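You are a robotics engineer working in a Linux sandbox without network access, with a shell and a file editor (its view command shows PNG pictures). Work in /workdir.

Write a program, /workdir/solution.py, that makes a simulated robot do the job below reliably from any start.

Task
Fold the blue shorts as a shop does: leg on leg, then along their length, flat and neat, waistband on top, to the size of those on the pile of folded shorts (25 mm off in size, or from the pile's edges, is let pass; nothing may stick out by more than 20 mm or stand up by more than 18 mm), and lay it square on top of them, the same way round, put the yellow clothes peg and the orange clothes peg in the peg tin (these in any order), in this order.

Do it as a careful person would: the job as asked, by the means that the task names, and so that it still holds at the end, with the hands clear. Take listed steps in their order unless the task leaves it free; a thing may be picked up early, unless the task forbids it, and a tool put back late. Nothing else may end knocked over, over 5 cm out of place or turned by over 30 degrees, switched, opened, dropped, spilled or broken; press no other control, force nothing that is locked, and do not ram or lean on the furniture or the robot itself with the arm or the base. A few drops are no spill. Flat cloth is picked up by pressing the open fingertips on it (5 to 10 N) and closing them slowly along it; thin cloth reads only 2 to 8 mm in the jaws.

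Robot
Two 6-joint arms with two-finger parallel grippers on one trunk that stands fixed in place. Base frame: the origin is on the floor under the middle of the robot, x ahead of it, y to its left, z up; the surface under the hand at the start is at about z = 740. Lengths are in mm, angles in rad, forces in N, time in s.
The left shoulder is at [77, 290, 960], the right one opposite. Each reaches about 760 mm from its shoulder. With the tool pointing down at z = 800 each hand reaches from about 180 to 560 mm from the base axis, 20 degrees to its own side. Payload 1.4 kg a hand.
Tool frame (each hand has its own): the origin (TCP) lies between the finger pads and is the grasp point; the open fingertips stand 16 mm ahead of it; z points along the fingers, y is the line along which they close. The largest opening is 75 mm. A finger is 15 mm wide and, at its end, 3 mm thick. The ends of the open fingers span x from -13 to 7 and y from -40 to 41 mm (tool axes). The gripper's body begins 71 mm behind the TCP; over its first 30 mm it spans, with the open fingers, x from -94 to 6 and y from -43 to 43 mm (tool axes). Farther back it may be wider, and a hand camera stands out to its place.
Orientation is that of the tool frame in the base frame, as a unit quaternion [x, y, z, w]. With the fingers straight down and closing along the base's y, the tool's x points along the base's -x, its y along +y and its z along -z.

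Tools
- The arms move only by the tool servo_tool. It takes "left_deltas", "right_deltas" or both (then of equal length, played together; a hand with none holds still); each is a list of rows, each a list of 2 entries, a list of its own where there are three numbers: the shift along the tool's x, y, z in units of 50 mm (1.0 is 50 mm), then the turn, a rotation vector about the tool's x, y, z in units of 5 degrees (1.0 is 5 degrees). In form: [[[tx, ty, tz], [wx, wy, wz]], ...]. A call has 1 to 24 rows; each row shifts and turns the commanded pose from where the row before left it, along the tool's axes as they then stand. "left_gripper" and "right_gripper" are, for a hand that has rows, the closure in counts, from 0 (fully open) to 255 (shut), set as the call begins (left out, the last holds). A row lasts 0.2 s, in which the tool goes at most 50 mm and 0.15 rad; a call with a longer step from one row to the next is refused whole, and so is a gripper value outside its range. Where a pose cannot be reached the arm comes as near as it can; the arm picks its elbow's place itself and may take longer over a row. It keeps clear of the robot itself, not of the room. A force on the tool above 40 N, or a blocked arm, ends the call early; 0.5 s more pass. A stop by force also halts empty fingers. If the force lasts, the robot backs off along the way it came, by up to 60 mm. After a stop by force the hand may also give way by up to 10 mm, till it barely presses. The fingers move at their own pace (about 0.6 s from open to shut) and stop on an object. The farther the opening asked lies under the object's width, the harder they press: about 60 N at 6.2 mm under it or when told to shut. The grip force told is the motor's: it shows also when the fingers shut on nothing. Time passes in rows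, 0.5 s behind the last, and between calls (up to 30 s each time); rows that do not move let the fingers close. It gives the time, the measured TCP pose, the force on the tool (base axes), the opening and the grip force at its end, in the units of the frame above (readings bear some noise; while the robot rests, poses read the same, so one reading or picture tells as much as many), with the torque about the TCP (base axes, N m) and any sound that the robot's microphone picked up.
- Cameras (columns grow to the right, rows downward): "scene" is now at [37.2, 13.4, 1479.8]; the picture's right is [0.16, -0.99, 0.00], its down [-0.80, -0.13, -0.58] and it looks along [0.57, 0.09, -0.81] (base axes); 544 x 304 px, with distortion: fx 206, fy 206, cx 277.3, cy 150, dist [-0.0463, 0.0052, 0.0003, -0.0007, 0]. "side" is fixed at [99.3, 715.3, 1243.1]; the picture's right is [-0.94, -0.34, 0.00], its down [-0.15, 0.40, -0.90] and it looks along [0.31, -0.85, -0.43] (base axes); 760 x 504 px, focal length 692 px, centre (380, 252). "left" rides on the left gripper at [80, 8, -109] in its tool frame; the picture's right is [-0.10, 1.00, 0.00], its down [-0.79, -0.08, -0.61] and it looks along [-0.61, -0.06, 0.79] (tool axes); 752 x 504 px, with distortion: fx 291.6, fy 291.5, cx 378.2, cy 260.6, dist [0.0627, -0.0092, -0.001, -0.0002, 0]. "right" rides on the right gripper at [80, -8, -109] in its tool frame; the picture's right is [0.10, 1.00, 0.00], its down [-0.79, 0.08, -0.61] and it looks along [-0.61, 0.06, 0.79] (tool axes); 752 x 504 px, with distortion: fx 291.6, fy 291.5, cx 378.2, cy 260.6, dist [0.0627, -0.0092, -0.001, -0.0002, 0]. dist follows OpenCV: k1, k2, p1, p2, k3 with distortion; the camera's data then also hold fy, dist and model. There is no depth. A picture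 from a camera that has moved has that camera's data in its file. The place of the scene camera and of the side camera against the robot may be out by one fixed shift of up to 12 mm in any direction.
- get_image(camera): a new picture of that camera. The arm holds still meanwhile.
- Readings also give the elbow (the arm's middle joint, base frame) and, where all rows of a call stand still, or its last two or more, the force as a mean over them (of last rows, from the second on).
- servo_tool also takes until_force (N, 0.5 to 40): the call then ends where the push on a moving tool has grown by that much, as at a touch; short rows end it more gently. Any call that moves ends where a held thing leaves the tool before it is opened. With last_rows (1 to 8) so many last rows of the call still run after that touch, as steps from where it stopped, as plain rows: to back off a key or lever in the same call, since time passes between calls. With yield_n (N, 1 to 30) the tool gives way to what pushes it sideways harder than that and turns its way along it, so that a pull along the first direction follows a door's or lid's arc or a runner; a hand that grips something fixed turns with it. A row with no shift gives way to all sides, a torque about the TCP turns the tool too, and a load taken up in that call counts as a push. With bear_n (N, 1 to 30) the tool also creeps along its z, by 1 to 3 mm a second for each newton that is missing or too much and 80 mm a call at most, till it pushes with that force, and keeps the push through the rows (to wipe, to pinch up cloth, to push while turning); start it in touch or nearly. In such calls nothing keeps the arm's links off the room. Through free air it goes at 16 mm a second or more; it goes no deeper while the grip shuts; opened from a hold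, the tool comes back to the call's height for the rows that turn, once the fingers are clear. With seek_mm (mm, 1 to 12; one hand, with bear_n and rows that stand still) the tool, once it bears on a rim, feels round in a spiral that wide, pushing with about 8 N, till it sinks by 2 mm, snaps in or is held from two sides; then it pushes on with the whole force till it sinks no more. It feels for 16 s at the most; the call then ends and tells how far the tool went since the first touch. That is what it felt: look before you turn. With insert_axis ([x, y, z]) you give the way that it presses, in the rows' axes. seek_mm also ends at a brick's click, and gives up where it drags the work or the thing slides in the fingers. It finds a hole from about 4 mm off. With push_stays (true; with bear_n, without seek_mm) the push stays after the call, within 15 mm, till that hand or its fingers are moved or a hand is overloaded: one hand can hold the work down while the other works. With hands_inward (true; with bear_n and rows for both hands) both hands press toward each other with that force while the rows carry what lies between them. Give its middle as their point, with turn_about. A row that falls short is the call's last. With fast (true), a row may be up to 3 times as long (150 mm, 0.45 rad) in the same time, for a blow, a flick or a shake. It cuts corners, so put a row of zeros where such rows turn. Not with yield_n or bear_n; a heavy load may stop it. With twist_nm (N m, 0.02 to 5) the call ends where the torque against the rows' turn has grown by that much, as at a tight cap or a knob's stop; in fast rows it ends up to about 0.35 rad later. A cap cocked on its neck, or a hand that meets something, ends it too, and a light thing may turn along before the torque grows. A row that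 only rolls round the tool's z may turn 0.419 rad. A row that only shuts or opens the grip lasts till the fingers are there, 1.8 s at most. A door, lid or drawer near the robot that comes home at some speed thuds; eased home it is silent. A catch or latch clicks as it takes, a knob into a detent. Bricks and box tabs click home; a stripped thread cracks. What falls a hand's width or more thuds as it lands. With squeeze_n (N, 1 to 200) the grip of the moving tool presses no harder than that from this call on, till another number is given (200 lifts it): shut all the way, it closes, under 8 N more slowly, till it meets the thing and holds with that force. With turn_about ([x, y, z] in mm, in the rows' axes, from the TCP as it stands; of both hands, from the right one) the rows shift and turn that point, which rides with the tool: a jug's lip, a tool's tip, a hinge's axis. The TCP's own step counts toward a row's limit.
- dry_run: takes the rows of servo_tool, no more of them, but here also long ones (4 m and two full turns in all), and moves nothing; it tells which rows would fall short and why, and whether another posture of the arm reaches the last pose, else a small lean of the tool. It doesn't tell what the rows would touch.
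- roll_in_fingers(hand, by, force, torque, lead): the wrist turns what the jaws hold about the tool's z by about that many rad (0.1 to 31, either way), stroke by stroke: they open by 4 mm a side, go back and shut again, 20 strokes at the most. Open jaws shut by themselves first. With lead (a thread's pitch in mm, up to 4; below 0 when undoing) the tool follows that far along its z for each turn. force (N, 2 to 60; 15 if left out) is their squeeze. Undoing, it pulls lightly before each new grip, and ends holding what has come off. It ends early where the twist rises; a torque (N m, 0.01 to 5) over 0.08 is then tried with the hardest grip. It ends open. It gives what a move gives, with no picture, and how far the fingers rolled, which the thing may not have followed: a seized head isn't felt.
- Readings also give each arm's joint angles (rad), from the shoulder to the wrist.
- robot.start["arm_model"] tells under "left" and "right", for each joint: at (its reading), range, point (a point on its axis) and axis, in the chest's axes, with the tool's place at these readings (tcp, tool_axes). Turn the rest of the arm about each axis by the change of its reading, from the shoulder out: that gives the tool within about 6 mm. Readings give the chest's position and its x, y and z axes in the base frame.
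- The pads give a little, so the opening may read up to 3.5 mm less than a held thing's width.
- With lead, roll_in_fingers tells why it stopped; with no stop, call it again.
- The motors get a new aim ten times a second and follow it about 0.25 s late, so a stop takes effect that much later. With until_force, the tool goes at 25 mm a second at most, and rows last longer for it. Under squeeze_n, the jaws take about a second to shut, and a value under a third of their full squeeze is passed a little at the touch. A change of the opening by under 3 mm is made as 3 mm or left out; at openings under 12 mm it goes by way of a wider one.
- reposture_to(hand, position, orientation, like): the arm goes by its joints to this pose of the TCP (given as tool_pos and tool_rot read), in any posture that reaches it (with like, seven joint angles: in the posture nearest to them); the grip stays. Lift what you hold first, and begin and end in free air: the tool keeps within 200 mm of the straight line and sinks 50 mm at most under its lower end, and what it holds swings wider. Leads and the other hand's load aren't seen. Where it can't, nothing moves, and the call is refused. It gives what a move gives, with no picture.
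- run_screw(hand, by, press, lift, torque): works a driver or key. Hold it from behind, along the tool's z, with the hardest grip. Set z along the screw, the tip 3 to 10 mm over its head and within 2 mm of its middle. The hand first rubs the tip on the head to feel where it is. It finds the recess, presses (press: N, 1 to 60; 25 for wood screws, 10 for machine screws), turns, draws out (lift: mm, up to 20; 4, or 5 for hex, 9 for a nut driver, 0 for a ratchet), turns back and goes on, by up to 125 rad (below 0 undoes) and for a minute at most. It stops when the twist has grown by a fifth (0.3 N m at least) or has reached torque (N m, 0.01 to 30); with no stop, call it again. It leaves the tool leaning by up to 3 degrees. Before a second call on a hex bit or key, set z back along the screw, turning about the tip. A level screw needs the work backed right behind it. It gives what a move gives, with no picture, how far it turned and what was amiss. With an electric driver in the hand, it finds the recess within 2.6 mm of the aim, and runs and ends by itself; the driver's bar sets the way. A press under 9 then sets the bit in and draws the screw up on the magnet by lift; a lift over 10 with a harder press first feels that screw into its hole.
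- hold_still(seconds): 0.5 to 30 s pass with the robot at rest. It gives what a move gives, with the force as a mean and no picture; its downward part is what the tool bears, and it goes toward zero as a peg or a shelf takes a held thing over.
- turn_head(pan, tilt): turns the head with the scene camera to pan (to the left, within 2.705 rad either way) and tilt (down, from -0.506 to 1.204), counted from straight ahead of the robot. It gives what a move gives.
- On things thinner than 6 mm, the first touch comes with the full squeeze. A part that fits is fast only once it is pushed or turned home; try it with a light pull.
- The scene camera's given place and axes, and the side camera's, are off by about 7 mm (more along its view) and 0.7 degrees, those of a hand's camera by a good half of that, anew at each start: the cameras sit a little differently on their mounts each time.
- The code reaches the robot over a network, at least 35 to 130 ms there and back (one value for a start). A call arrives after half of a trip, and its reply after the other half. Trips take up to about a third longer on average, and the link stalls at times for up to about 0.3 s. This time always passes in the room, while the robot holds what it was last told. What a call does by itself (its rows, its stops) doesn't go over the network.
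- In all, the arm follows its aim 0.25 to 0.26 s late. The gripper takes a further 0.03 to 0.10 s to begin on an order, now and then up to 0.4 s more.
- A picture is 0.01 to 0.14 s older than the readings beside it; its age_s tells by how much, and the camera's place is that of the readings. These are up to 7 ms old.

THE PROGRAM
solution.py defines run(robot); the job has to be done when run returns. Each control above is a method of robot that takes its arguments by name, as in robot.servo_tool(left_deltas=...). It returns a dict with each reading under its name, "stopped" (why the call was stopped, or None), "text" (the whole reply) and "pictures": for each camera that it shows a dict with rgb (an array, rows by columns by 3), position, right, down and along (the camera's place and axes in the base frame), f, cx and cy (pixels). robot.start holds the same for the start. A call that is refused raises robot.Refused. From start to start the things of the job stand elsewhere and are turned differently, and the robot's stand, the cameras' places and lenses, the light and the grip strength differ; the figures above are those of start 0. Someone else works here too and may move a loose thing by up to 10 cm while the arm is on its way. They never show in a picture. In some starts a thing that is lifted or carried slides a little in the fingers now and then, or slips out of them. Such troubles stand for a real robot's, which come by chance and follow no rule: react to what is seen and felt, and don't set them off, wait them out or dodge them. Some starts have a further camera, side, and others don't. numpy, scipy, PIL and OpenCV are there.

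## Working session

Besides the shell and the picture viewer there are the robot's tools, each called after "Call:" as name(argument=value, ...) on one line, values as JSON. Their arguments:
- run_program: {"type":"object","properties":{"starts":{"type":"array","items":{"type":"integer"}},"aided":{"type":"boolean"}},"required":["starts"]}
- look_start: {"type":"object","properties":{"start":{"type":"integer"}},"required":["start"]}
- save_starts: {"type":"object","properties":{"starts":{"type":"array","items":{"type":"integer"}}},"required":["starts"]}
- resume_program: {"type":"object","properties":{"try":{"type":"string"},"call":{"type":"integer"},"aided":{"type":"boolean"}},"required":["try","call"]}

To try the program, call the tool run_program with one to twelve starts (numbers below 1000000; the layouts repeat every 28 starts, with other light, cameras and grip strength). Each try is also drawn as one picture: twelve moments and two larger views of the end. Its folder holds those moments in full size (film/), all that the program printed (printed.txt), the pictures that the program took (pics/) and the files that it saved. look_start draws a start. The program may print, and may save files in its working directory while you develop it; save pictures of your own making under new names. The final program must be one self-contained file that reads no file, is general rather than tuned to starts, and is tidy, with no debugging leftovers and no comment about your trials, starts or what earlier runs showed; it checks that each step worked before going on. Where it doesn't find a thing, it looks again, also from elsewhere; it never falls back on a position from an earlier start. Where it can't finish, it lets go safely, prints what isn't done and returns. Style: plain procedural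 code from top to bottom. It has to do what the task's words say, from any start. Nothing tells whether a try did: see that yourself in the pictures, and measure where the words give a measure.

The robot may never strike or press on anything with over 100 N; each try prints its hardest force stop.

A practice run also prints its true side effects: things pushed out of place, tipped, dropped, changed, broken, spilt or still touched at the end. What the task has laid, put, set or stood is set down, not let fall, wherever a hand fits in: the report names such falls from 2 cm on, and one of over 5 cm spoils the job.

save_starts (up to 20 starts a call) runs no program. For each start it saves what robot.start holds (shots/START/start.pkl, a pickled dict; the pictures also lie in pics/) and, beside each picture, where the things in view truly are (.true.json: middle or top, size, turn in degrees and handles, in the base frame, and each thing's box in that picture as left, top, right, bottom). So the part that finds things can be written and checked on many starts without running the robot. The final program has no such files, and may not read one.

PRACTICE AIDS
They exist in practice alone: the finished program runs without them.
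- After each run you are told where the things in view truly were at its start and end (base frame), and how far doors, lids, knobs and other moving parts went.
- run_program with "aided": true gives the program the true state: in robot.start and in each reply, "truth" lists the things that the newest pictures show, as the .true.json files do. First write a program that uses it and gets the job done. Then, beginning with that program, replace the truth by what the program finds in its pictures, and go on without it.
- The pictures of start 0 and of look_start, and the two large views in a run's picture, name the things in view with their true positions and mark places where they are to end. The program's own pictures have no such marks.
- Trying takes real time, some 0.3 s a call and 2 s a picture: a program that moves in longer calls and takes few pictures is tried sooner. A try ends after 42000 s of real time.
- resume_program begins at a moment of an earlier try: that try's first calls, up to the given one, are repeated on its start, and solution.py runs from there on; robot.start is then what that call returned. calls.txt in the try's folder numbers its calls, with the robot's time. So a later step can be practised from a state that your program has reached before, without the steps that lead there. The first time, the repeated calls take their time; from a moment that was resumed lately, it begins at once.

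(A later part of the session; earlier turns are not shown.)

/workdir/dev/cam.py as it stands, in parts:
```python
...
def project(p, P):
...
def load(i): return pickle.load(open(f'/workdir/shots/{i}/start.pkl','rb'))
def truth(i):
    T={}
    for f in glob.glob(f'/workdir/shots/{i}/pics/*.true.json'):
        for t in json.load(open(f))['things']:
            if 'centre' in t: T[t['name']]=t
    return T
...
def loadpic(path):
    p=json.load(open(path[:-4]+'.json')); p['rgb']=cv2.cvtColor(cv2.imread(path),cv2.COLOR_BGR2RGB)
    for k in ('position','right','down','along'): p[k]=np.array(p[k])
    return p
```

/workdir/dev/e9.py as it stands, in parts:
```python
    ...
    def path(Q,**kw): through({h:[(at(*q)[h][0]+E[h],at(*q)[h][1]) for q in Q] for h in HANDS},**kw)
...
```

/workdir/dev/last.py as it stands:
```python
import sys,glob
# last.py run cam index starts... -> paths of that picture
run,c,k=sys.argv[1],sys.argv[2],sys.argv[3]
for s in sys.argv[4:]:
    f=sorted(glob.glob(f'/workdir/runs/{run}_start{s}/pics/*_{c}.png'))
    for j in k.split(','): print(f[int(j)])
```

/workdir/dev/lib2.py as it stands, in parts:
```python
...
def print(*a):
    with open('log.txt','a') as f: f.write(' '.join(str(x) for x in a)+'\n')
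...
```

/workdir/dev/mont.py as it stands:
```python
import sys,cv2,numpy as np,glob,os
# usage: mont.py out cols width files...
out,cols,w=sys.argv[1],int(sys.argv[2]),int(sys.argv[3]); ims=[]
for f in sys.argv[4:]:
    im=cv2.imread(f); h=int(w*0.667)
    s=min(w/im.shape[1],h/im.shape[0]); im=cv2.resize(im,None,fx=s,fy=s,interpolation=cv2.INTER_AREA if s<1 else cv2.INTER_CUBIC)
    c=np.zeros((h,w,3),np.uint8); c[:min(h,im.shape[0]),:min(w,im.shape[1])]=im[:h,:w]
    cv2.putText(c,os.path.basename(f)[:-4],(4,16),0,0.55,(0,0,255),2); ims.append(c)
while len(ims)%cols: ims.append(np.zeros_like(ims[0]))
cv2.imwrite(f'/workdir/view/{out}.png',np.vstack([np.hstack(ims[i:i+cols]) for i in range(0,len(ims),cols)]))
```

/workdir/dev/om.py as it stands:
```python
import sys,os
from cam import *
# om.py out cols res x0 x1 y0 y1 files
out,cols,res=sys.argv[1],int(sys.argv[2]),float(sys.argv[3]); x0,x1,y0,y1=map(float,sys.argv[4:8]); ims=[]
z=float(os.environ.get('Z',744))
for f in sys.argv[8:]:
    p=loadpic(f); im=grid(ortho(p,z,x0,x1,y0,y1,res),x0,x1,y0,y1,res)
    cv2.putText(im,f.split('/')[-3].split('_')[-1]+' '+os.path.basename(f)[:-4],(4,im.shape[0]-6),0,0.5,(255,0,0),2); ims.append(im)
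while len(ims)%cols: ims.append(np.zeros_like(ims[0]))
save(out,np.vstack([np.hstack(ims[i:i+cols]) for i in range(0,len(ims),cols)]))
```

View /workdir/start0/pics/000_scene.png

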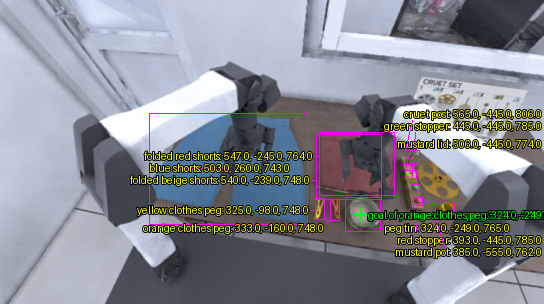

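```bash
cd /workdir/dev; python3 om.py a 4 2.6 130 950 -620 700 ../runs/013_start*/pics/003_scene.png; python3 - <<'E'
import cv2; print(cv2.imread('/workdir/view/a.png').shape)
E
python3 - <<'E'
import sys; sys.path.insert(0,'/workdir/dev')
from cam import *
import os
for i in range(28):
    T=truth(i); s=load(i)
    def g(n): 
        t=T.get(n); return None if t is None else (int(t['centre'][0]),int(t['centre'][1]),int(t.get('yaw',0)))
    print(i,round(s['pictures']['scene']['f']),'side' in s['pictures'],g('blue shorts'),g('folded red shorts'),g('yellow clothes peg'),g('orange clothes peg'),g('peg tin'))
print(truth(0).keys()); print(truth(0)['blue shorts']); print(truth(0)['folded red shorts']); print(truth(0)['folded beige shorts']);print(truth(0)['peg tin']);print(truth(0)['yellow clothes peg'])
E
```

```text
(948, 2032, 3)
0 206 True (503, 260, 0) (547, -245, -89) (325, -98, -11) (333, -160, 8) (324, -249, -90)
1 264 True (503, 310, 0) (599, -162, -91) (370, -46, -35) (353, -119, -5) (327, -240, -105)
2 206 True (503, 310, 0) (589, -171, -85) (286, -30, -8) (262, -114, -134) (351, -243, -67)
3 234 True (503, 210, 0) (640, -256, -87) (245, -189, 70) (386, -197, 7) (403, -329, -86)
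4 228 True (453, 210, 0) (507, -280, -92) (272, -158, 1) (240, -222, -7) (261, -343, -100)
5 219 True (503, 260, 0) (618, -214, -84) (318, -84, 16) (300, -142, 10) (367, -267, -98)
6 229 True (553, 210, 0) (622, -274, -87) (296, -163, 95) (389, -164, 31) (358, -329, -77)
7 216 True (503, 210, 0) (614, -254, -85) (345, -135, -162) (349, -202, -13) (363, -318, -57)
8 261 True (403, 210, 0) (482, -279, -91) (211, -161, 6) (258, -270, 8) (229, -360, -89)
9 226 True (453, 210, 0) (614, -248, -88) (256, -135, -13) (363, -168, 34) (344, -357, -104)
10 256 True (553, 160, 0) (683, -305, -87) (377, -183, 7) (320, -256, 3) (443, -288, -108)
11 273 True (553, 160, 0) (659, -338, -93) (382, -192, -15) (402, -269, 25) (405, -388, -102)
12 231 True (553, 210, 0) (598, -293, -87) (371, -149, 10) (354, -221, -1) (377, -335, -98)
13 237 True (503, 260, 0) (565, -228, -86) (308, -74, -1) (308, -130, 4) (340, -263, -88)
14 205 True (503, 310, 0) None (344, -61, 2) (351, -130, 9) (363, -247, -93)
15 257 True (453, 210, 0) (509, -272, -90) (283, -146, 12) (248, -207, -1) (262, -349, -106)
16 249 True (553, 210, 0) None (346, -133, -8) (451, -217, 26) (423, -335, -122)
17 220 True (503, 210, 0) (622, -278, -87) (293, -154, 13) (361, -244, -18) (338, -357, -105)
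18 230 True (503, 210, 0) (621, -246, -87) (399, -128, 13) (285, -215, -9) (381, -323, -57)
19 208 True (503, 260, 0) (630, -233, -92) (347, -91, -3) (337, -153, -22) (404, -246, -89)
20 220 True (503, 260, 0) (662, -234, -95) (321, -96, 6) (406, -152, -1) (335, -281, -58)
21 265 True (553, 210, 0) (611, -267, -88) (351, -143, 14) (392, -205, -17) (353, -331, -83)
22 238 True (503, 210, 0) (550, -271, -88) (304, -153, 7) (344, -215, 18) (329, -354, -87)
23 218 True (453, 260, 0) (519, -234, -87) (313, -75, -7) (245, -159, -74) (247, -277, -85)
24 216 True (503, 360, 0) None (353, -9, 8) (346, -113, -15) (398, -229, -83)
25 225 True (503, 310, 0) (630, -174, -86) (426, -88, -3) (291, -36, 1) (365, -240, -115)
26 221 True (553, 160, 0) (614, -321, -91) (354, -192, 18) (316, -262, -164) (383, -371, -91)
27 273 True (503, 210, 0) (571, -278, -90) (326, -130, -4) (331, -222, -4) (334, -337, -116)
dict_keys(['blue shorts', 'yellow clothes peg', 'orange clothes peg', 'peg tin', 'folded red shorts', 'folded beige shorts', 'red stopper', 'green stopper', 'mustard lid', 'cruet post', 'mustard pot'])
{'name': 'blue shorts', 'centre': [503.0, 260.0, 743.0], 'corners': [[265.0, -57.0, 746.0], [744.0, 65.0, 750.0], [745.0, 458.0, 747.0], [265.0, 577.0, 746.0]], 'top_z': 757.0, 'own_corners': [[265.0, -57.0, 746.0], [265.0, 577.0, 746.0], [745.0, 458.0, 747.0], [744.0, 65.0, 750.0]], 'lies_open': 1.0, 'neck': [745.0, 260.0, 743.0], 'box': [190, 27, 786, 363]}
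{'name': 'folded red shorts', 'centre': [547.0, -245.0, 764.0], 'size': [317.0, 278.0, 16.0], 'yaw': -89.0, 'tilt': 0, 'foot_top_z': [756.0, 772.0], 'box': [-5, 219, 251, 357]}
{'name': 'folded beige shorts', 'centre': [540.0, -239.0, 748.0], 'size': [317.0, 278.0, 16.0], 'yaw': -91.0, 'tilt': 0, 'foot_top_z': [740.0, 756.0], 'box': [9, 212, 258, 295]}
{'name': 'peg tin', 'centre': [324.0, -249.0, 765.0], 'size': [104.0, 104.0, 50.0], 'yaw': -90.0, 'tilt': 0, 'foot_top_z': [740.0, 790.0], 'box': [-27, 103, 108, 215]}
{'name': 'yellow clothes peg', 'centre': [325.0, -98.0, 748.0], 'size': [76.0, 23.0, 17.0], 'yaw': -11.0, 'tilt': 0, 'foot_top_z': [740.0, 757.0], 'box': [161, 113, 204, 185]}
```

View /workdir/view/a.png

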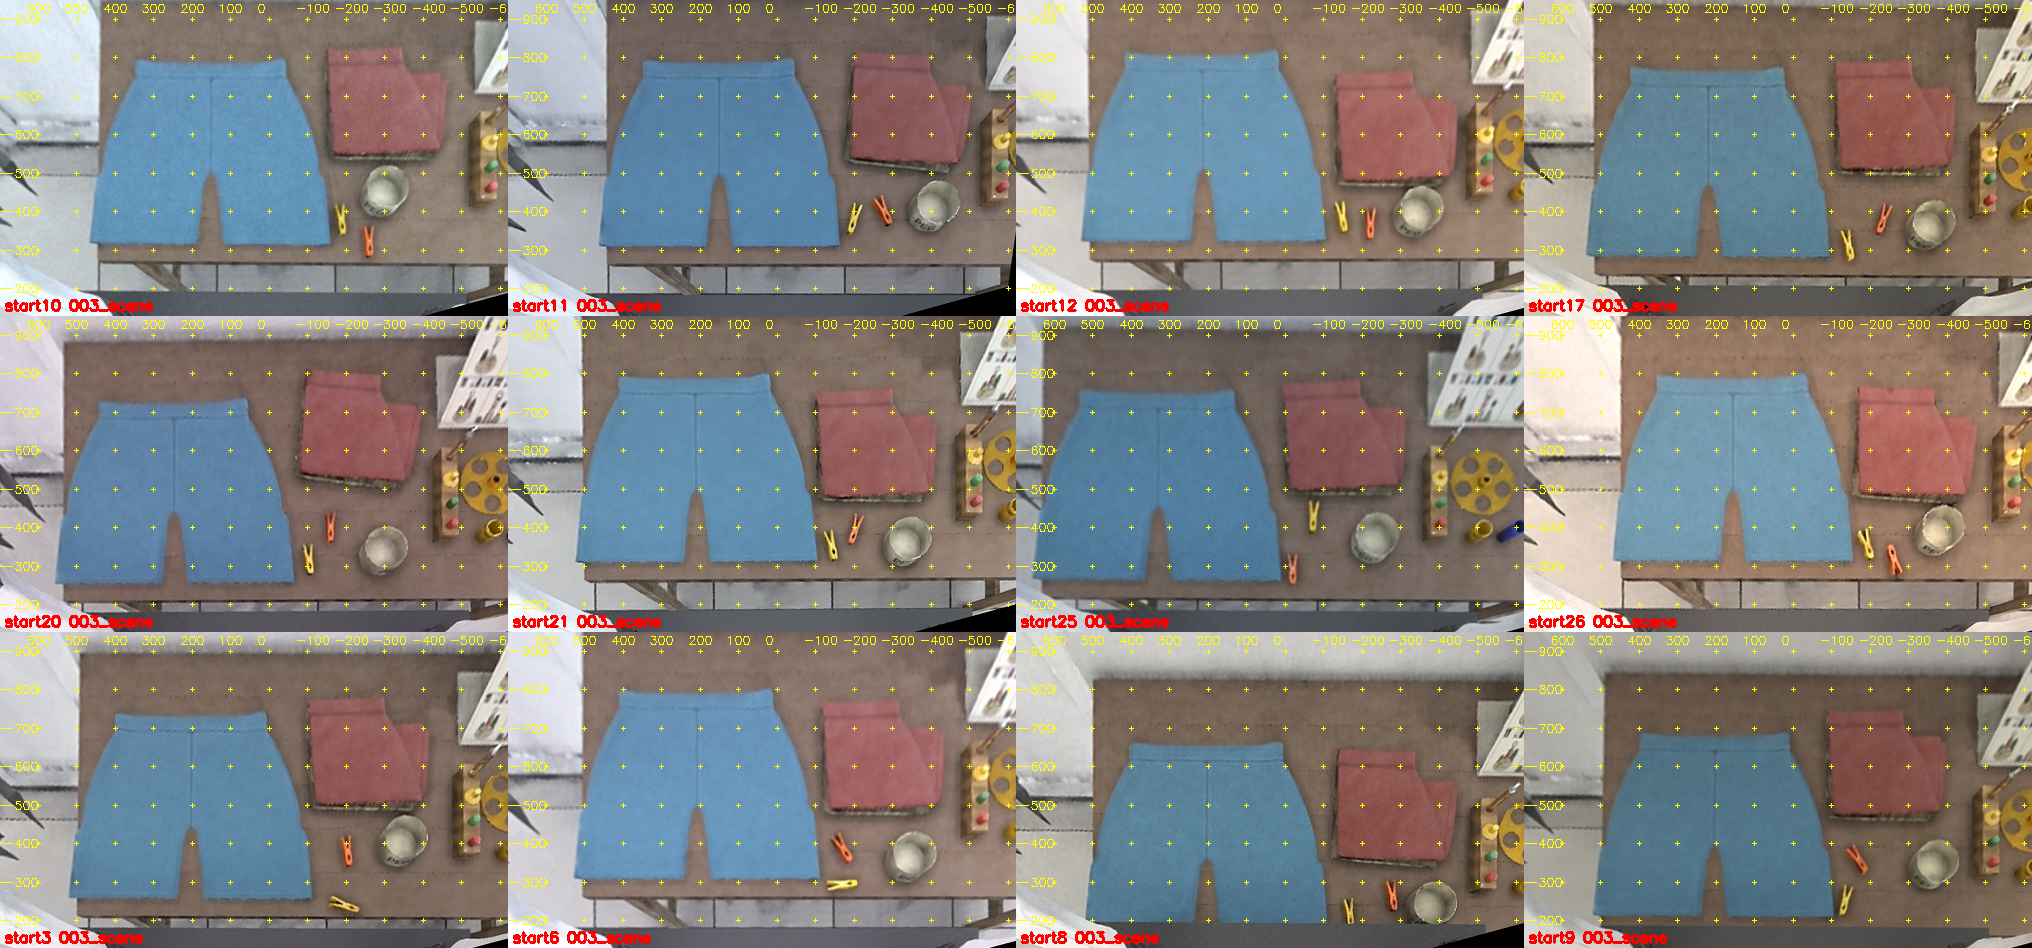

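```bash
cd /workdir/dev; grep -n -A14 "def hovers" e8.py; ls -d ../runs/012*; python3 mont.py a 4 500 $(python3 last.py 012 left 1,2 0 19 | tr '\n' ' ') $(python3 last.py 012 right 1,2 0 19| tr '\n' ' ') $(python3 last.py 013 right 1,2,3,4 9 | tr '\n' ' ')
```

```text
11:def hovers(o,pile,yaw):
12-    T=next((t for t in (0,10,15,20,25) if okt(L,(o+[45,-300,790],pose(-90,t)),500)),30)
13-    C=np.array([*pile,815])-139*dirv(yaw)+158*dirv(yaw+90); D=C-317*dirv(yaw+90)
14-    fast({L:(o+[30,0,900],pose(-45,T)),RR:(D+[-30,0,100],leaned(RR,D,90))},grip={L:75,RR:75})
15-    fast({L:(o+[25,-330,800],pose(-90,T)),RR:(D+[0,15,10],None)}); still(HANDS,2); st('hover',HANDS); pic(L); pic(RR)
16-    fast({L:(o+[30,0,860],pose(0,0))})
17-    fast({L:(o+[22,290,795],pose(90,T)),RR:(C+[0,15,10],leaned(RR,C,90))},grip={L:40}); still(HANDS,2); st('hover',HANDS); pic(L); pic(RR)
18-    through({RR:[(C+[-30,-100,150],None),CLEAR[RR]]},step=100,turn=0.3,fast=True)
19-    return T
20-def fold1(o,T,rel):
21-    w,u0,v=40,3,284; u=u0+w/2
22-    for k in range(3):
23-        press({L:((o[0]+u+6*k,o[1]+v),pose(90,T))},width=w,depth=13)
24-        slowshut([L]); st('close')
25-        if width(L)>0.7: break
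../runs/012_start0
../runs/012_start10
../runs/012_start11
../runs/012_start17
../runs/012_start19
../runs/012_start20
../runs/012_start22
../runs/012_start26
../runs/012_start3
../runs/012_start4
../runs/012_start7
../runs/012_start8
```

View /workdir/view/a.png

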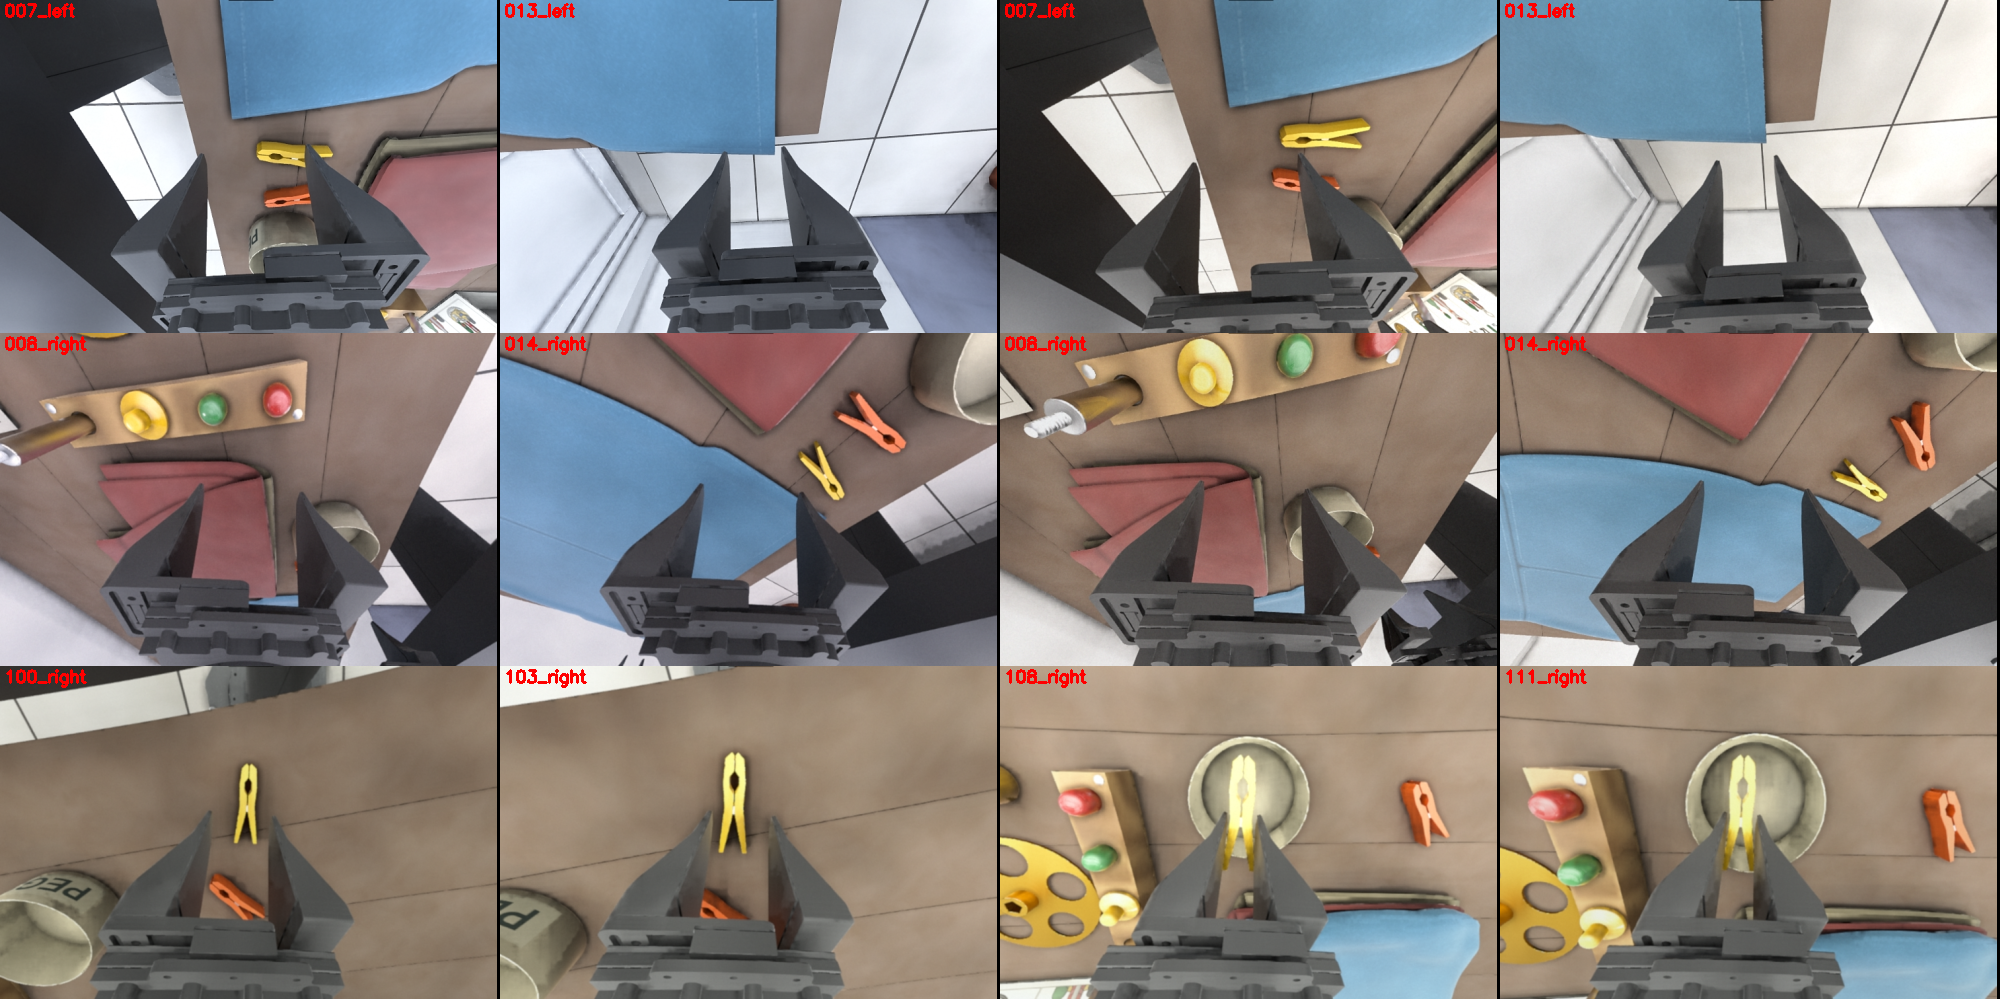

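```bash
cd /workdir/dev; cat > cs.py <<'E'
from cam import *
import glob,re
np.set_printoptions(precision=2,suppress=True,linewidth=200)
def samp(p,P,r=2):
    u,v=project(p,P)
    if not(r<u<p['rgb'].shape[1]-r and r<v<p['rgb'].shape[0]-r): return None
    return np.median(p['rgb'][int(v)-r:int(v)+r+1,int(u)-r:int(u)+r+1].reshape(-1,3),0)
def ch(c): return None if c is None else np.array([np.log(c[0]/c[1]),np.log(c[1]/c[2]),c[1]])
seen=set(); D={}
for f in sorted(glob.glob('../runs/0*/pics/003_scene.png')):
    s=int(re.search(r'start(\d+)',f).group(1))
    if s in seen or f[8:11]<'008': continue
    seen.add(s); T=truth(s); p=loadpic(f)
    if 'folded red shorts' not in T: continue
    b=np.array(T['blue shorts']['centre']); r=np.array(T['folded red shorts']['centre'])
    out={'blue':samp(p,b+[50,80,0]),'red':samp(p,r+[-30,30,8]),'table':samp(p,b+[320,-200,0]),'table2':samp(p,b+[180,-290,0],1),'tin':samp(p,np.array(T['peg tin']['centre'])+[0,0,0],2)}
    for k,v in out.items(): D.setdefault(k,[]).append(ch(v))
    print(s,*[f'{k} {ch(v)}' for k,v in out.items()])
for k,v in D.items(): v=np.array(v); print(k,v.min(0),v.max(0))
E
python3 cs.py | tail -32
```

```text
0 blue [ -0.41  -0.27 141.  ] red [ 0.48 -0.04 90.  ] table [  0.12   0.03 106.  ] table2 [  0.12   0.04 114.  ] tin [  0.     0.06 196.  ]
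12 blue [ -0.34  -0.17 150.  ] red [  0.49   0.05 100.  ] table [  0.17   0.13 116.  ] table2 [  0.17   0.15 119.  ] tin [  0.05   0.14 208.  ]
13 blue [ -0.33  -0.21 145.  ] red [ 0.53  0.01 94.  ] table [  0.17   0.11 109.  ] table2 [  0.18   0.12 110.  ] tin [  0.06   0.11 193.  ]
17 blue [ -0.33  -0.13 133.  ] red [ 0.52  0.11 86.  ] table [  0.18   0.19 102.  ] table2 [  0.18   0.21 104.  ] tin [  0.06   0.19 173.  ]
18 blue [ -0.32  -0.18 119.  ] red [ 0.57  0.06 74.  ] table [ 0.18  0.15 91.  ] table2 [ 0.2   0.16 80.  ] tin [  0.08   0.15 162.  ]
19 blue [ -0.34  -0.16 160.  ] red [  0.49   0.06 105.  ] table [  0.17   0.14 122.  ] table2 [  0.18   0.14 122.  ] tin [  0.05   0.15 217.  ]
20 blue [ -0.32  -0.22 132.  ] red [ 0.54  0.   85.  ] table [ 0.2   0.09 97.  ] table2 [  0.2    0.08 106.  ] tin [  0.07   0.1  187.  ]
22 blue [ -0.37  -0.21 103.  ] red [ 0.53  0.02 66.  ] table [ 0.16  0.11 79.  ] table2 [ 0.17  0.12 86.  ] tin [  0.05   0.12 137.  ]
27 blue [ -0.34  -0.16 153.  ] red [ 0.54  0.07 97.  ] table [  0.17   0.15 117.  ] table2 [  0.17   0.18 124.  ] tin [  0.06   0.15 209.  ]
3 blue [ -0.35  -0.19 136.  ] red [ 0.51  0.03 88.  ] table [  0.16   0.12 101.  ] table2 [  0.16   0.11 102.  ] tin [  0.04   0.13 182.  ]
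5 blue [ -0.36  -0.15 130.  ] red [ 0.53  0.09 84.  ] table [  0.15   0.17 100.  ] table2 [ 0.18  0.16 88.  ] tin [  0.04   0.16 176.  ]
7 blue [ -0.4   -0.17 122.  ] red [ 0.46  0.07 79.  ] table [ 0.13  0.14 94.  ] table2 [ 0.13  0.14 75.  ] tin [  0.01   0.15 165.  ]
10 blue [ -0.4   -0.22 149.  ] red [  0.44  -0.01 100.  ] table [  0.1    0.09 118.  ] table2 [  0.11   0.09 112.  ] tin [ -0.01   0.12 202.  ]
11 blue [ -0.39  -0.24 129.  ] red [ 0.47 -0.01 84.  ] table [ 0.12  0.07 97.  ] table2 [  0.14   0.07 107.  ] tin [  0.01   0.09 183.  ]
21 blue [ -0.37  -0.2  143.  ] red [ 0.47  0.02 93.  ] table [  0.14   0.12 109.  ] table2 [  0.13   0.12 114.  ] tin [  0.02   0.12 192.  ]
26 blue [ -0.27  -0.13 154.  ] red [  0.57   0.09 100.  ] table [  0.23   0.19 118.  ] table2 [  0.22   0.19 132.  ] tin [  0.11   0.19 198.  ]
6 blue [ -0.36  -0.22 146.  ] red [ 0.52 -0.01 95.  ] table [  0.16   0.08 112.  ] table2 [  0.17   0.09 121.  ] tin [  0.04   0.09 204.  ]
4 blue [ -0.32  -0.22 133.  ] red [ 0.56  0.01 84.  ] table [  0.19   0.09 103.  ] table2 [  0.21   0.1  109.  ] tin [  0.08   0.09 157.  ]
8 blue [ -0.37  -0.17 129.  ] red [ 0.54  0.09 80.  ] table [ 0.15  0.14 98.  ] table2 [  0.16   0.16 102.  ] tin [  0.04   0.16 171.  ]
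25 blue [ -0.4   -0.23 125.  ] red [ 0.47 -0.02 81.  ] table [ 0.11  0.07 91.  ] table2 [ 0.12  0.08 88.  ] tin [ -0.01   0.1  156.  ]
9 blue [ -0.36  -0.14 115.  ] red [ 0.55  0.09 73.  ] table [ 0.17  0.18 85.  ] table2 [ 0.15  0.18 74.  ] tin [  0.06   0.19 159.  ]
blue [ -0.41  -0.27 103.  ] [ -0.27  -0.13 160.  ]
red [ 0.44 -0.04 66.  ] [  0.57   0.11 105.  ]
table [ 0.1   0.03 79.  ] [  0.23   0.19 122.  ]
table2 [ 0.11  0.04 74.  ] [  0.22   0.21 132.  ]
tin [ -0.01   0.06 137.  ] [  0.11   0.19 217.  ]
```

```bash
cd /workdir; grep -H "STOP" runs/0{08,09,10,11,12,13}*/log.txt | cut -c1-170; cat runs/013_start17/log.txt | cut -c1-200
```

```text
runs/009_start0/log.txt:   STOP stopped in row 1 (left hand): the held thing left the tool; the commanded pose is now the measured one
runs/009_start13/log.txt:   STOP stopped in row 1 (left hand): the held thing left the tool; the commanded pose is now the measured one
runs/009_start13/log.txt:   STOP stopped in row 1 (right hand): the held thing left the tool; the commanded pose is now the measured one
runs/009_start17/log.txt:   STOP stopped in row 1 (left hand): the held thing left the tool; the commanded pose is now the measured one
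runs/010_start6/log.txt:   STOP stopped in row 1 (left hand): the held thing left the tool; the commanded pose is now the measured one
runs/011_start12/log.txt:   STOP stopped in row 1 (left hand): the held thing left the tool; the commanded pose is now the measured one
runs/011_start7/log.txt:   STOP stopped in row 1 (left hand): the held thing left the tool; the commanded pose is now the measured one
runs/013_start17/log.txt:   STOP stopped in row 5 (right hand): the held thing left the tool; the commanded pose is now the measured one
runs/013_start26/log.txt:   STOP stopped in row 4 (right hand): the arm was blocked; the commanded pose is now the measured one
runs/013_start8/log.txt:   STOP stopped in row 2 (right hand): the force on the tool passed its limit at 40 N (the readings are from after the stop); the commanded pose i
start 17 [(220, 60, 'b'), (280, 35, 'f'), (160, 35, 'h'), (220, 85, 'h'), (160, 50, 'b')]
   truth top 757.0 corners [[265, -107, 746], [265, 527, 746], [745, 408, 747], [744, 15, 750]] neck [745, 210, 743]
press t=7.2 | l [282 494 743] d=[-1 -5 16] Fz=14.5 w=40.0
close t=10.7 | l [283 493 743] d=[ 0 -6 16] Fz=14.2 w=2.2
arc t=16.1 | l [297 -78 771] d=[6 3 4] Fz=-0.4 w=2.2
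end t=17.7 | l [293 -82 756] d=[11  5 13] Fz=3.3 w=2.2
   truth top 784.0 corners [[263, -122, 742], [289, -78, 770], [703, 20, 765], [736, 21, 749]] neck [709, 187, 770]
press t=27.7 | l [454 179 745] d=[ 7  0 23] Fz=10.3 w=74.5 | r [467 -44 749] d=[ 3  3 27] Fz=8.1 w=74.9
close2 t=34.2 | l [471 174 746] d=[24 -4 24] Fz=7.3 w=3.6 | r [473 -40 749] d=[ 9  6 27] Fz=9.2 w=7.2
retry t=42.6 | l [479 173 746] d=[32 -6 30] Fz=8.6 w=5.8 | r [473 -40 749] d=[10  6 27] Fz=8.4 w=6.8
V {'left': np.float64(25.18188744260537), 'right': np.float64(236.20798272489142)}
hang t=45.2 | l [ 450  180 1051] d=[-12   1 -19] Fz=-1.8 w=5.0 | r [ 464  -28 1049] d=[ -7   4 -21] Fz=2.4 w=6.5
   truth top 1069.0 corners [[452, -95, 834], [408, -33, 847], [525, 10, 842], [501, 19, 795]] neck [498, 183, 815]
far 180 ph 90
ready t=49.8 | l [ 410 -156 1084] d=[ -6  -3 -10] Fz=-5.0 w=5.0 | r [ 428 -367 1083] d=[ 1 -2 -7] Fz=-0.1 w=6.5
SWING (220, 60, 'b') hem [16. -4.] waist [133.  -2.] 63 z [776. 781. 747. 779.] w 5.0 6.1 far 130
ready t=57.5 | l [ 385 -157 1061] d=[ -2  -2 -25] Fz=-4.7 w=5.0 | r [ 396 -368 1061] d=[ -2  -2 -15] Fz=-5.4 w=5.0
SWING (280, 35, 'f') hem [69. 53.] waist [170.  55.] 129 z [742. 773. 759. 779.] w 4.7 5.0 far 160
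ready t=64.2 | l [ 445 -157 1064] d=[ -1  -4 -28] Fz=-4.8 w=4.7 | r [ 454 -362 1061] d=[ -3   2 -17] Fz=-4.7 w=4.7
SWING (160, 35, 'h') hem [  9. -15.] waist [123. -11.] 68 z [775. 791. 773. 781.] w 4.7 4.3 far 100
ready t=71.3 | l [ 414 -156 1101] d=[ -3   1 -12] Fz=1.0 w=4.7 | r [ 425 -368 1115] d=[-2  0 -6] Fz=1.8 w=4.3
SWING (220, 85, 'h') hem [60. 24.] waist [140.  15.] 75 z [758. 781. 747. 781.] w 3.2 4.0 far 130
ready t=78.5 | l [ 526 -150 1078] d=[0 4 1] Fz=-5.9 w=3.2 | r [ 536 -358 1074] d=[ -1   8 -21] Fz=-6.0 w=4.0
SWING (160, 50, 'b') hem [26.  5.] waist [ 89. -11.] 16 z [742. 789. 742. 784.] w 3.2 4.0 far 180
near t=82.8 | l [ 526 -150  796] d=[10  5 -4] Fz=-2.0 w=3.2 | r [ 526 -362  807] d=[ -2   4 -11] Fz=-2.2 w=3.6
down t=84.9 | l [ 510 -152  792] d=[21  1 27] Fz=1.4 w=3.2 | r [ 530 -367  788] d=[18 -4 26] Fz=6.6 w=3.6
   REP top 823.0 [[231, 293, 741], [212, 222, 777], [246, 204, 817], [195, 186, 778], [225, 39, 773]]
   !! left hand out of reach, approached as far as the arm can: row 1 (row 1: the arm can't take that pose from this posture; short by 0.0 mm and 0.07 rad)
open t=86.6 | l [ 514 -152  797] d=[0 0 0] Fz=0.3 w=22.3 | r [ 529 -367  786] d=[16 -3 23] Fz=5.0 w=21.6
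   REP top 823.0 [[232, 293, 741], [211, 221, 776], [248, 204, 814], [194, 186, 778], [224, 39, 773]]
pat 12 25 top 824.0 t=97.8 | r [ 486 -146  776] d=[-2  6 19] Fz=7.2 w=29.5
pat 12 130 top 824.0 t=101.4 | r [ 498 -258  776] d=[ 4 -1 19] Fz=4.6 w=29.5
pat 12 235 top 825.0 t=104.9 | r [ 500 -364  774] d=[ 1 -3 17] Fz=6.4 w=29.5
pat 250 30 top 818.0 t=108.9 | r [ 735 -141  792] d=[ 9  3 35] Fz=5.3 w=29.5
   REP top 825.0 [[233, 292, 741], [211, 221, 776], [251, 200, 814], [196, 184, 777], [220, 34, 773]]
yellow clothes peg [ 293. -154.    0.] 13.0 [ 338. -357.    0.] (13.0, 0, 0)
peg t=118.3 | r [ 297 -151  742] d=[ 1 -2  7] Fz=3.7 w=41.8
grip t=120.3 | r [ 298 -151  742] d=[ 2 -2  7] Fz=5.2 w=20.5
   STOP stopped in row 5 (right hand): the held thing left the tool; the commanded pose is now the measured one
over t=124.2 | r [ 339 -365  824] d=[ 1  1 -1] Fz=0.4 w=0.0
in t=127.4 | r [ 339 -366  750] d=[ 1  0 11] Fz=4.6 w=0.0
    {'name': 'yellow clothes peg', 'centre': [309.0, -152.0, 748.0], 'size': [76.0, 23.0, 17.0], 'yaw': 26.0, 'tilt': 0, 'foot_top_z': [740.0, 757.0]}
orange clothes peg [ 361. -244.    0.] -18.0 [ 351. -364.    0.] (-18.0, 0, 0)
peg t=137.2 | r [ 366 -243  745] d=[1 5 7] Fz=2.4 w=42.1
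grip t=139.2 | r [ 367 -243  744] d=[2 5 6] Fz=3.1 w=19.8
over t=140.8 | r [ 356 -349  821] d=[ 5  6 -4] Fz=-2.3 w=19.8
in t=144.1 | r [ 352 -358  753] d=[ 2  2 12] Fz=4.5 w=19.8
    {'name': 'orange clothes peg', 'centre': [350.0, -356.0, 752.0], 'size': [76.0, 23.0, 17.0], 'yaw': 5.0, 'tilt': 0, 'foot_top_z': [744.0, 761.0]}
```

```bash
cd /workdir; grep -h -B2 -A2 "STOP" runs/009_start{0,13,17}/log.txt runs/010_start6/log.txt runs/011_start{12,7}/log.txt runs/013_start26/log.txt| cut -c1-140; grep -h -E "^(close2|retry|hang)" runs/01[23]*/log.txt | sed -E 's/d=\[[^]]*\]//g; s/Fz=[-0-9.]*//g' | awk '{printf "%s; ", $0; if ($1=="hang") print ""}' | sed -E 's/t=[0-9.]+//g; s/\[[^]]*\]//g; s/ +/ /g'
```

```text
close t=8.9 | l [290 552 745] d=[ 5  9 18] Fz=11.1 w=2.1
press t=13.8 | l [294 538 744] d=[ 0  8 17] Fz=8.2 w=45.1
   STOP stopped in row 1 (left hand): the held thing left the tool; the commanded pose is now the measured one
close t=21.9 | l [296 538 744] d=[ 1  8 17] Fz=10.4 w=5.0
arc t=29.8 | l [282   9 776] d=[-3 11  2] Fz=0.4 w=4.8
--
close t=18.9 | l [302 522 745] d=[ 2  4 18] Fz=10.0 w=2.3
press t=25.6 | l [308 519 745] d=[ 1  8 18] Fz=8.2 w=60.0
   STOP stopped in row 1 (left hand): the held thing left the tool; the commanded pose is now the measured one
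close t=29.3 | l [309 517 745] d=[ 3  6 18] Fz=11.4 w=3.2
arc t=37.3 | l [289  20 778] d=[-1  7  4] Fz=1.4 w=3.2
--
frame [238.4 246.7   0. ] 2.6430677178108724
press t=50.1 | l [448 218 747] d=[ 9  1 18] Fz=8.6 w=50.2 | r [459   8 750] d=[15  4 21] Fz=8.8 w=50.0
   STOP stopped in row 1 (right hand): the held thing left the tool; the commanded pose is now the measured one
close t=53.7 | l [455 214 748] d=[16 -3 19] Fz=8.6 w=6.5 | r [457  12 750] d=[13  7 21] Fz=7.5 w=2.5
hang t=57.3 | l [ 445  216 1011] d=[ -7  -2 -19] Fz=-4.5 w=6.1 | r [ 460   11 1007] d=[ -2   6 -23] Fz=-3.8 w=2.3
--
close t=14.9 | l [294 489 744] d=[ 1  9 17] Fz=15.3 w=2.5
press t=21.2 | l [300 478 745] d=[ 1  8 18] Fz=11.9 w=55.1
   STOP stopped in row 1 (left hand): the held thing left the tool; the commanded pose is now the measured one
close t=29.7 | l [302 478 745] d=[ 2  8 18] Fz=12.4 w=7.6
arc t=37.6 | l [288 -29 778] d=[-2  8  4] Fz=0.4 w=6.5
--
   truth top 757.0 corners [[315, -107, 746], [315, 527, 746], [795, 408, 747], [794, 15, 750]] neck [795, 210, 743]
press t=7.1 | l [335 505 746] d=[ 0  0 19] Fz=11.7 w=29.6
   STOP stopped in row 1 (left hand): the held thing left the tool; the commanded pose is now the measured one
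close t=10.5 | l [338 506 745] d=[ 3  1 18] Fz=11.4 w=2.3
arc t=18.3 | l [348 -77 777] d=[ 0 15  4] Fz=0.8 w=2.0
--
   truth top 770.0 corners [[314, -117, 742], [362, -90, 767], [783, 33, 755], [789, 15, 749]] neck [780, 210, 747]
press t=40.0 | l [520 173 748] d=[12 -3 32] Fz=10.4 w=60.5 | r [519 -36 748] d=[ 5  7 32] Fz=9.5 w=59.8
   STOP stopped in row 1 (left hand): the held thing left the tool; the commanded pose is now the measured one
close2 t=49.0 | l [529 167 749] d=[22 -8 33] Fz=9.7 w=4.5 | r [527 -31 748] d=[13 12 32] Fz=7.1 w=7.3
hang t=50.9 | l [500 171 882] d=[-10  -5 -18] Fz=-0.3 w=3.8 | r [504 -33 879] d=[-10   8 -21] Fz=-1.0 w=7.0
--
   truth top 772.0 corners [[267, -114, 742], [270, -107, 772], [728, 11, 756], [741, 21, 748]] neck [731, 200, 761]
press t=29.6 | l [472 177 750] d=[13 -3 34] Fz=13.8 w=74.5 | r [471 -32 747] d=[ 6  7 31] Fz=11.2 w=74.9
   STOP stopped in row 1 (left hand): the held thing left the tool; the commanded pose is now the measured one
close2 t=44.3 | l [487 170 751] d=[28 -9 35] Fz=12.2 w=8.8 | r [477 -28 746] d=[11 11 30] Fz=7.8 w=7.0
hang t=46.3 | l [454 175 886] d=[ -7  -5 -14] Fz=-1.0 w=7.0 | r [458 -28 881] d=[ -9   8 -19] Fz=-1.0 w=6.6
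--
   !! left hand out of reach, approached as far as the arm can: row 2 (row 2: the arm is stretched; short by 7.0 mm and 0.017 rad)
SWING (280, 85, 'b') hem [64. 34.] waist [77. 58.] 60 z [919. 918. 881. 847.] w 8.4 5.9 far 145
   STOP stopped in row 4 (right hand): the arm was blocked; the commanded pose is now the measured one
ready t=48.3 | l [ 447 -187 1115] d=[ 0 -1  3] Fz=3.0 w=8.0 | r [ 442 -396 1115] d=[ -2   3 -12] Fz=-4.4 w=5.6
SWING (160, 85, 'f') hem [89. 78.] waist [173.  47.] 139 z [741. 774. 746. 780.] w 8.0 5.6 far 100
close2 | l w=8.8 | r w=8.8; hang | l w=8.0 | r w=8.2; 
close2 | l w=6.6 | r w=2.0; retry | l w=6.8 | r w=2.0; retry | l w=6.6 | r w=4.8; hang | l w=6.3 | r w=4.8; 
close2 | l w=8.4 | r w=8.7; hang | l w=7.8 | r w=7.8; 
close2 | l w=7.9 | r w=7.6; hang | l w=7.9 | r w=7.2; 
close2 | l w=7.7 | r w=4.6; retry | l w=7.4 | r w=8.6; hang | l w=7.0 | r w=6.7; 
close2 | l w=8.2 | r w=6.2; hang | l w=7.4 | r w=5.5; 
close2 | l w=8.5 | r w=10.4; hang | l w=7.6 | r w=10.3; 
close2 | l w=9.1 | r w=7.0; hang | l w=8.4 | r w=6.6; 
close2 | l w=7.3 | r w=7.0; hang | l w=7.0 | r w=6.5; 
close2 | l w=4.7 | r w=6.2; retry | l w=6.6 | r w=5.9; hang | l w=3.9 | r w=3.1; 
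close2 | l w=9.8 | r w=6.6; hang | l w=9.4 | r w=6.3; 
close2 | l w=6.3 | r w=8.4; hang | l w=5.9 | r w=2.9; 
close2 | l w=7.1 | r w=3.4; retry | l w=7.0 | r w=3.7; retry | l w=7.0 | r w=3.1; retry | l w=7.0 | r w=3.1; hang | l w=6.5 | r w=3.1; 
close2 | l w=7.0 | r w=6.4; hang | l w=6.4 | r w=6.4; 
close2 | l w=7.0 | r w=7.7; hang | l w=6.6 | r w=7.7; 
close2 | l w=3.6 | r w=7.2; retry | l w=5.8 | r w=6.8; hang | l w=5.0 | r w=6.5; 
close2 | l w=7.8 | r w=7.4; hang | l w=7.4 | r w=7.0; 
close2 | l w=7.2 | r w=7.9; hang | l w=6.7 | r w=6.0; 
close2 | l w=7.4 | r w=6.2; hang | l w=7.0 | r w=6.2; 
close2 | l w=10.1 | r w=6.3; hang | l w=8.8 | r w=5.9; 
close2 | l w=6.8 | r w=7.3; hang | l w=6.5 | r w=6.5; 
close2 | l w=7.0 | r w=9.0; hang | l w=6.6 | r w=9.0; 
close2 | l w=8.8 | r w=7.1; hang | l w=8.4 | r w=6.9; 
close2 | l w=7.0 | r w=6.8; hang | l w=6.6 | r w=6.6; 
```

```bash
cd /workdir/dev; cat fin.py; ls ../runs/012_start0/pics | grep png | tr '\n' ' '; cat ../runs/012_start0/log.txt | cut -c1-160; python3 fin.py a 012 scene -3 6 1.6 0 3 4 7 8 10 11 17 19 20 22 26
```

```text
import sys,glob,numpy as np,cv2
from cam import *
# fin.py out run cam idx cols res starts... : top views round the pile
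src=open('lib2.py').read(); PILE=eval(src[src.index('PILE={')+5:].split('\n')[0])
out,run,c,idx,cols,res=sys.argv[1:7]; cols=int(cols); res=float(res); ims=[]
for s in sys.argv[7:]:
  for k in idx.split(','):
    f=sorted(glob.glob(f'/workdir/runs/{run}_start{s}/pics/*_{c}.png'))[int(k)]; x,y,_=PILE.get(int(s)%28,(600,-170,0))
    im=ortho(loadpic(f),778,x-200,x+200,y-210,y+230,res); cv2.putText(im,s,(4,16),0,0.6,(255,255,0),2); ims.append(im)
while len(ims)%cols: ims.append(np.zeros_like(ims[0]))
save(out,np.vstack([np.hstack(ims[i:i+cols]) for i in range(0,len(ims),cols)]))
000_left.png 000_right.png 000_scene.png 000_side.png 003_scene.png 007_left.png 008_right.png 013_left.png 014_right.png 031_left.png 033_scene.png 042_scene.png 048_scene.png 053_scene.png 059_right.png 062_scene.png 075_right.png 077_scene.png start 0 rel1 0 rel2 0 [(0, 35, 'b')]
   truth top 757.0 corners [[265, -57, 746], [265, 577, 746], [745, 458, 747], [744, 65, 750]] neck [745, 260, 743]
hover t=6.9 | l [286 -72 806] d=[-4 -2  6] Fz=0.3 w=75.0 | r [ 416 -391  834] d=[5 0 9] Fz=1.8 w=75.0
hover t=11.6 | l [281 547 798] d=[-6 -3  3] Fz=0.9 w=39.9 | r [404 -72 830] d=[-2  2  5] Fz=0.1 w=75.0
press t=16.7 | l [287 548 744] d=[-5  5 15] Fz=7.1 w=39.9
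close t=21.0 | l [292 546 744] d=[-1  3 15] Fz=7.6 w=3.6
arc t=26.4 | l [300 -32 770] d=[2 2 3] Fz=0.2 w=3.6
end t=29.5 | l [300 -38 762] d=[-2  7  6] Fz=2.5 w=3.6
   truth top 774.0 corners [[266, -65, 742], [283, -54, 774], [729, 67, 757], [741, 66, 748]] neck [733, 253, 756]
press t=38.5 | l [472 225 748] d=[11 -4 26] Fz=11.0 w=74.5 | r [469  16 749] d=[ 2  9 27] Fz=7.9 w=75.0
close2 t=44.8 | l [485 222 749] d=[25 -7 27] Fz=10.0 w=8.8 | r [472  20 748] d=[ 6 13 26] Fz=6.1 w=8.8
hang t=47.2 | l [ 462  230 1037] d=[-10  -1 -13] Fz=1.2 w=8.0 | r [ 472   20 1032] d=[ -5   9 -18] Fz=2.3 w=8.2
   truth top 1055.0 corners [[465, -45, 836], [444, -45, 863], [511, 92, 802], [496, 97, 780]] neck [499, 276, 819]
far 280 ph 90 end [ 440.  -246.9    0. ] F [ 720. -242.    0.]
ready t=52.4 | l [ 709 -114 1043] d=[ -9 -11 -18] Fz=0.8 w=7.6 | r [ 715 -320 1049] d=[ -6  17 -21] Fz=-0.5 w=6.5
SWING (0, 35, 'b') hem [-62. -98.] waist [20.  5.] 7 z [741. 753. 749. 744.] w 7.6 6.5 need -115 -39
near t=58.4 | l [ 453 -122  812] d=[ -1 -22  24] Fz=2.5 w=7.3 | r [ 454 -330  790] d=[-4 18 -4] Fz=3.0 w=5.7
down t=60.2 | l [ 441 -121  798] d=[  8 -31  40] Fz=2.9 w=7.3 | r [ 445 -330  788] d=[ 8 21  8] Fz=4.8 w=5.7
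   REP top 808.0 size None [[223, 313, 782], [201, 308, 770], [281, 173, 789], [289, 175, 775], [263, -12, 784]]
   REP top 803.0 size None [[223, 313, 782], [201, 308, 770], [281, 172, 790], [290, 175, 775], [264, -13, 780]]
pat t=74.8 | r [ 422 -123  784] d=[-2  4 19] Fz=7.4 w=39.7
pat t=78.3 | r [ 428 -339  778] d=[ 0 -2 13] Fz=6.5 w=39.7
pat t=81.7 | r [ 598 -368  781] d=[ 3  1 16] Fz=2.5 w=39.7
   REP top 801.0 size None [[224, 313, 780], [200, 308, 767], [279, 174, 789], [290, 175, 775], [264, -12, 782]]
```

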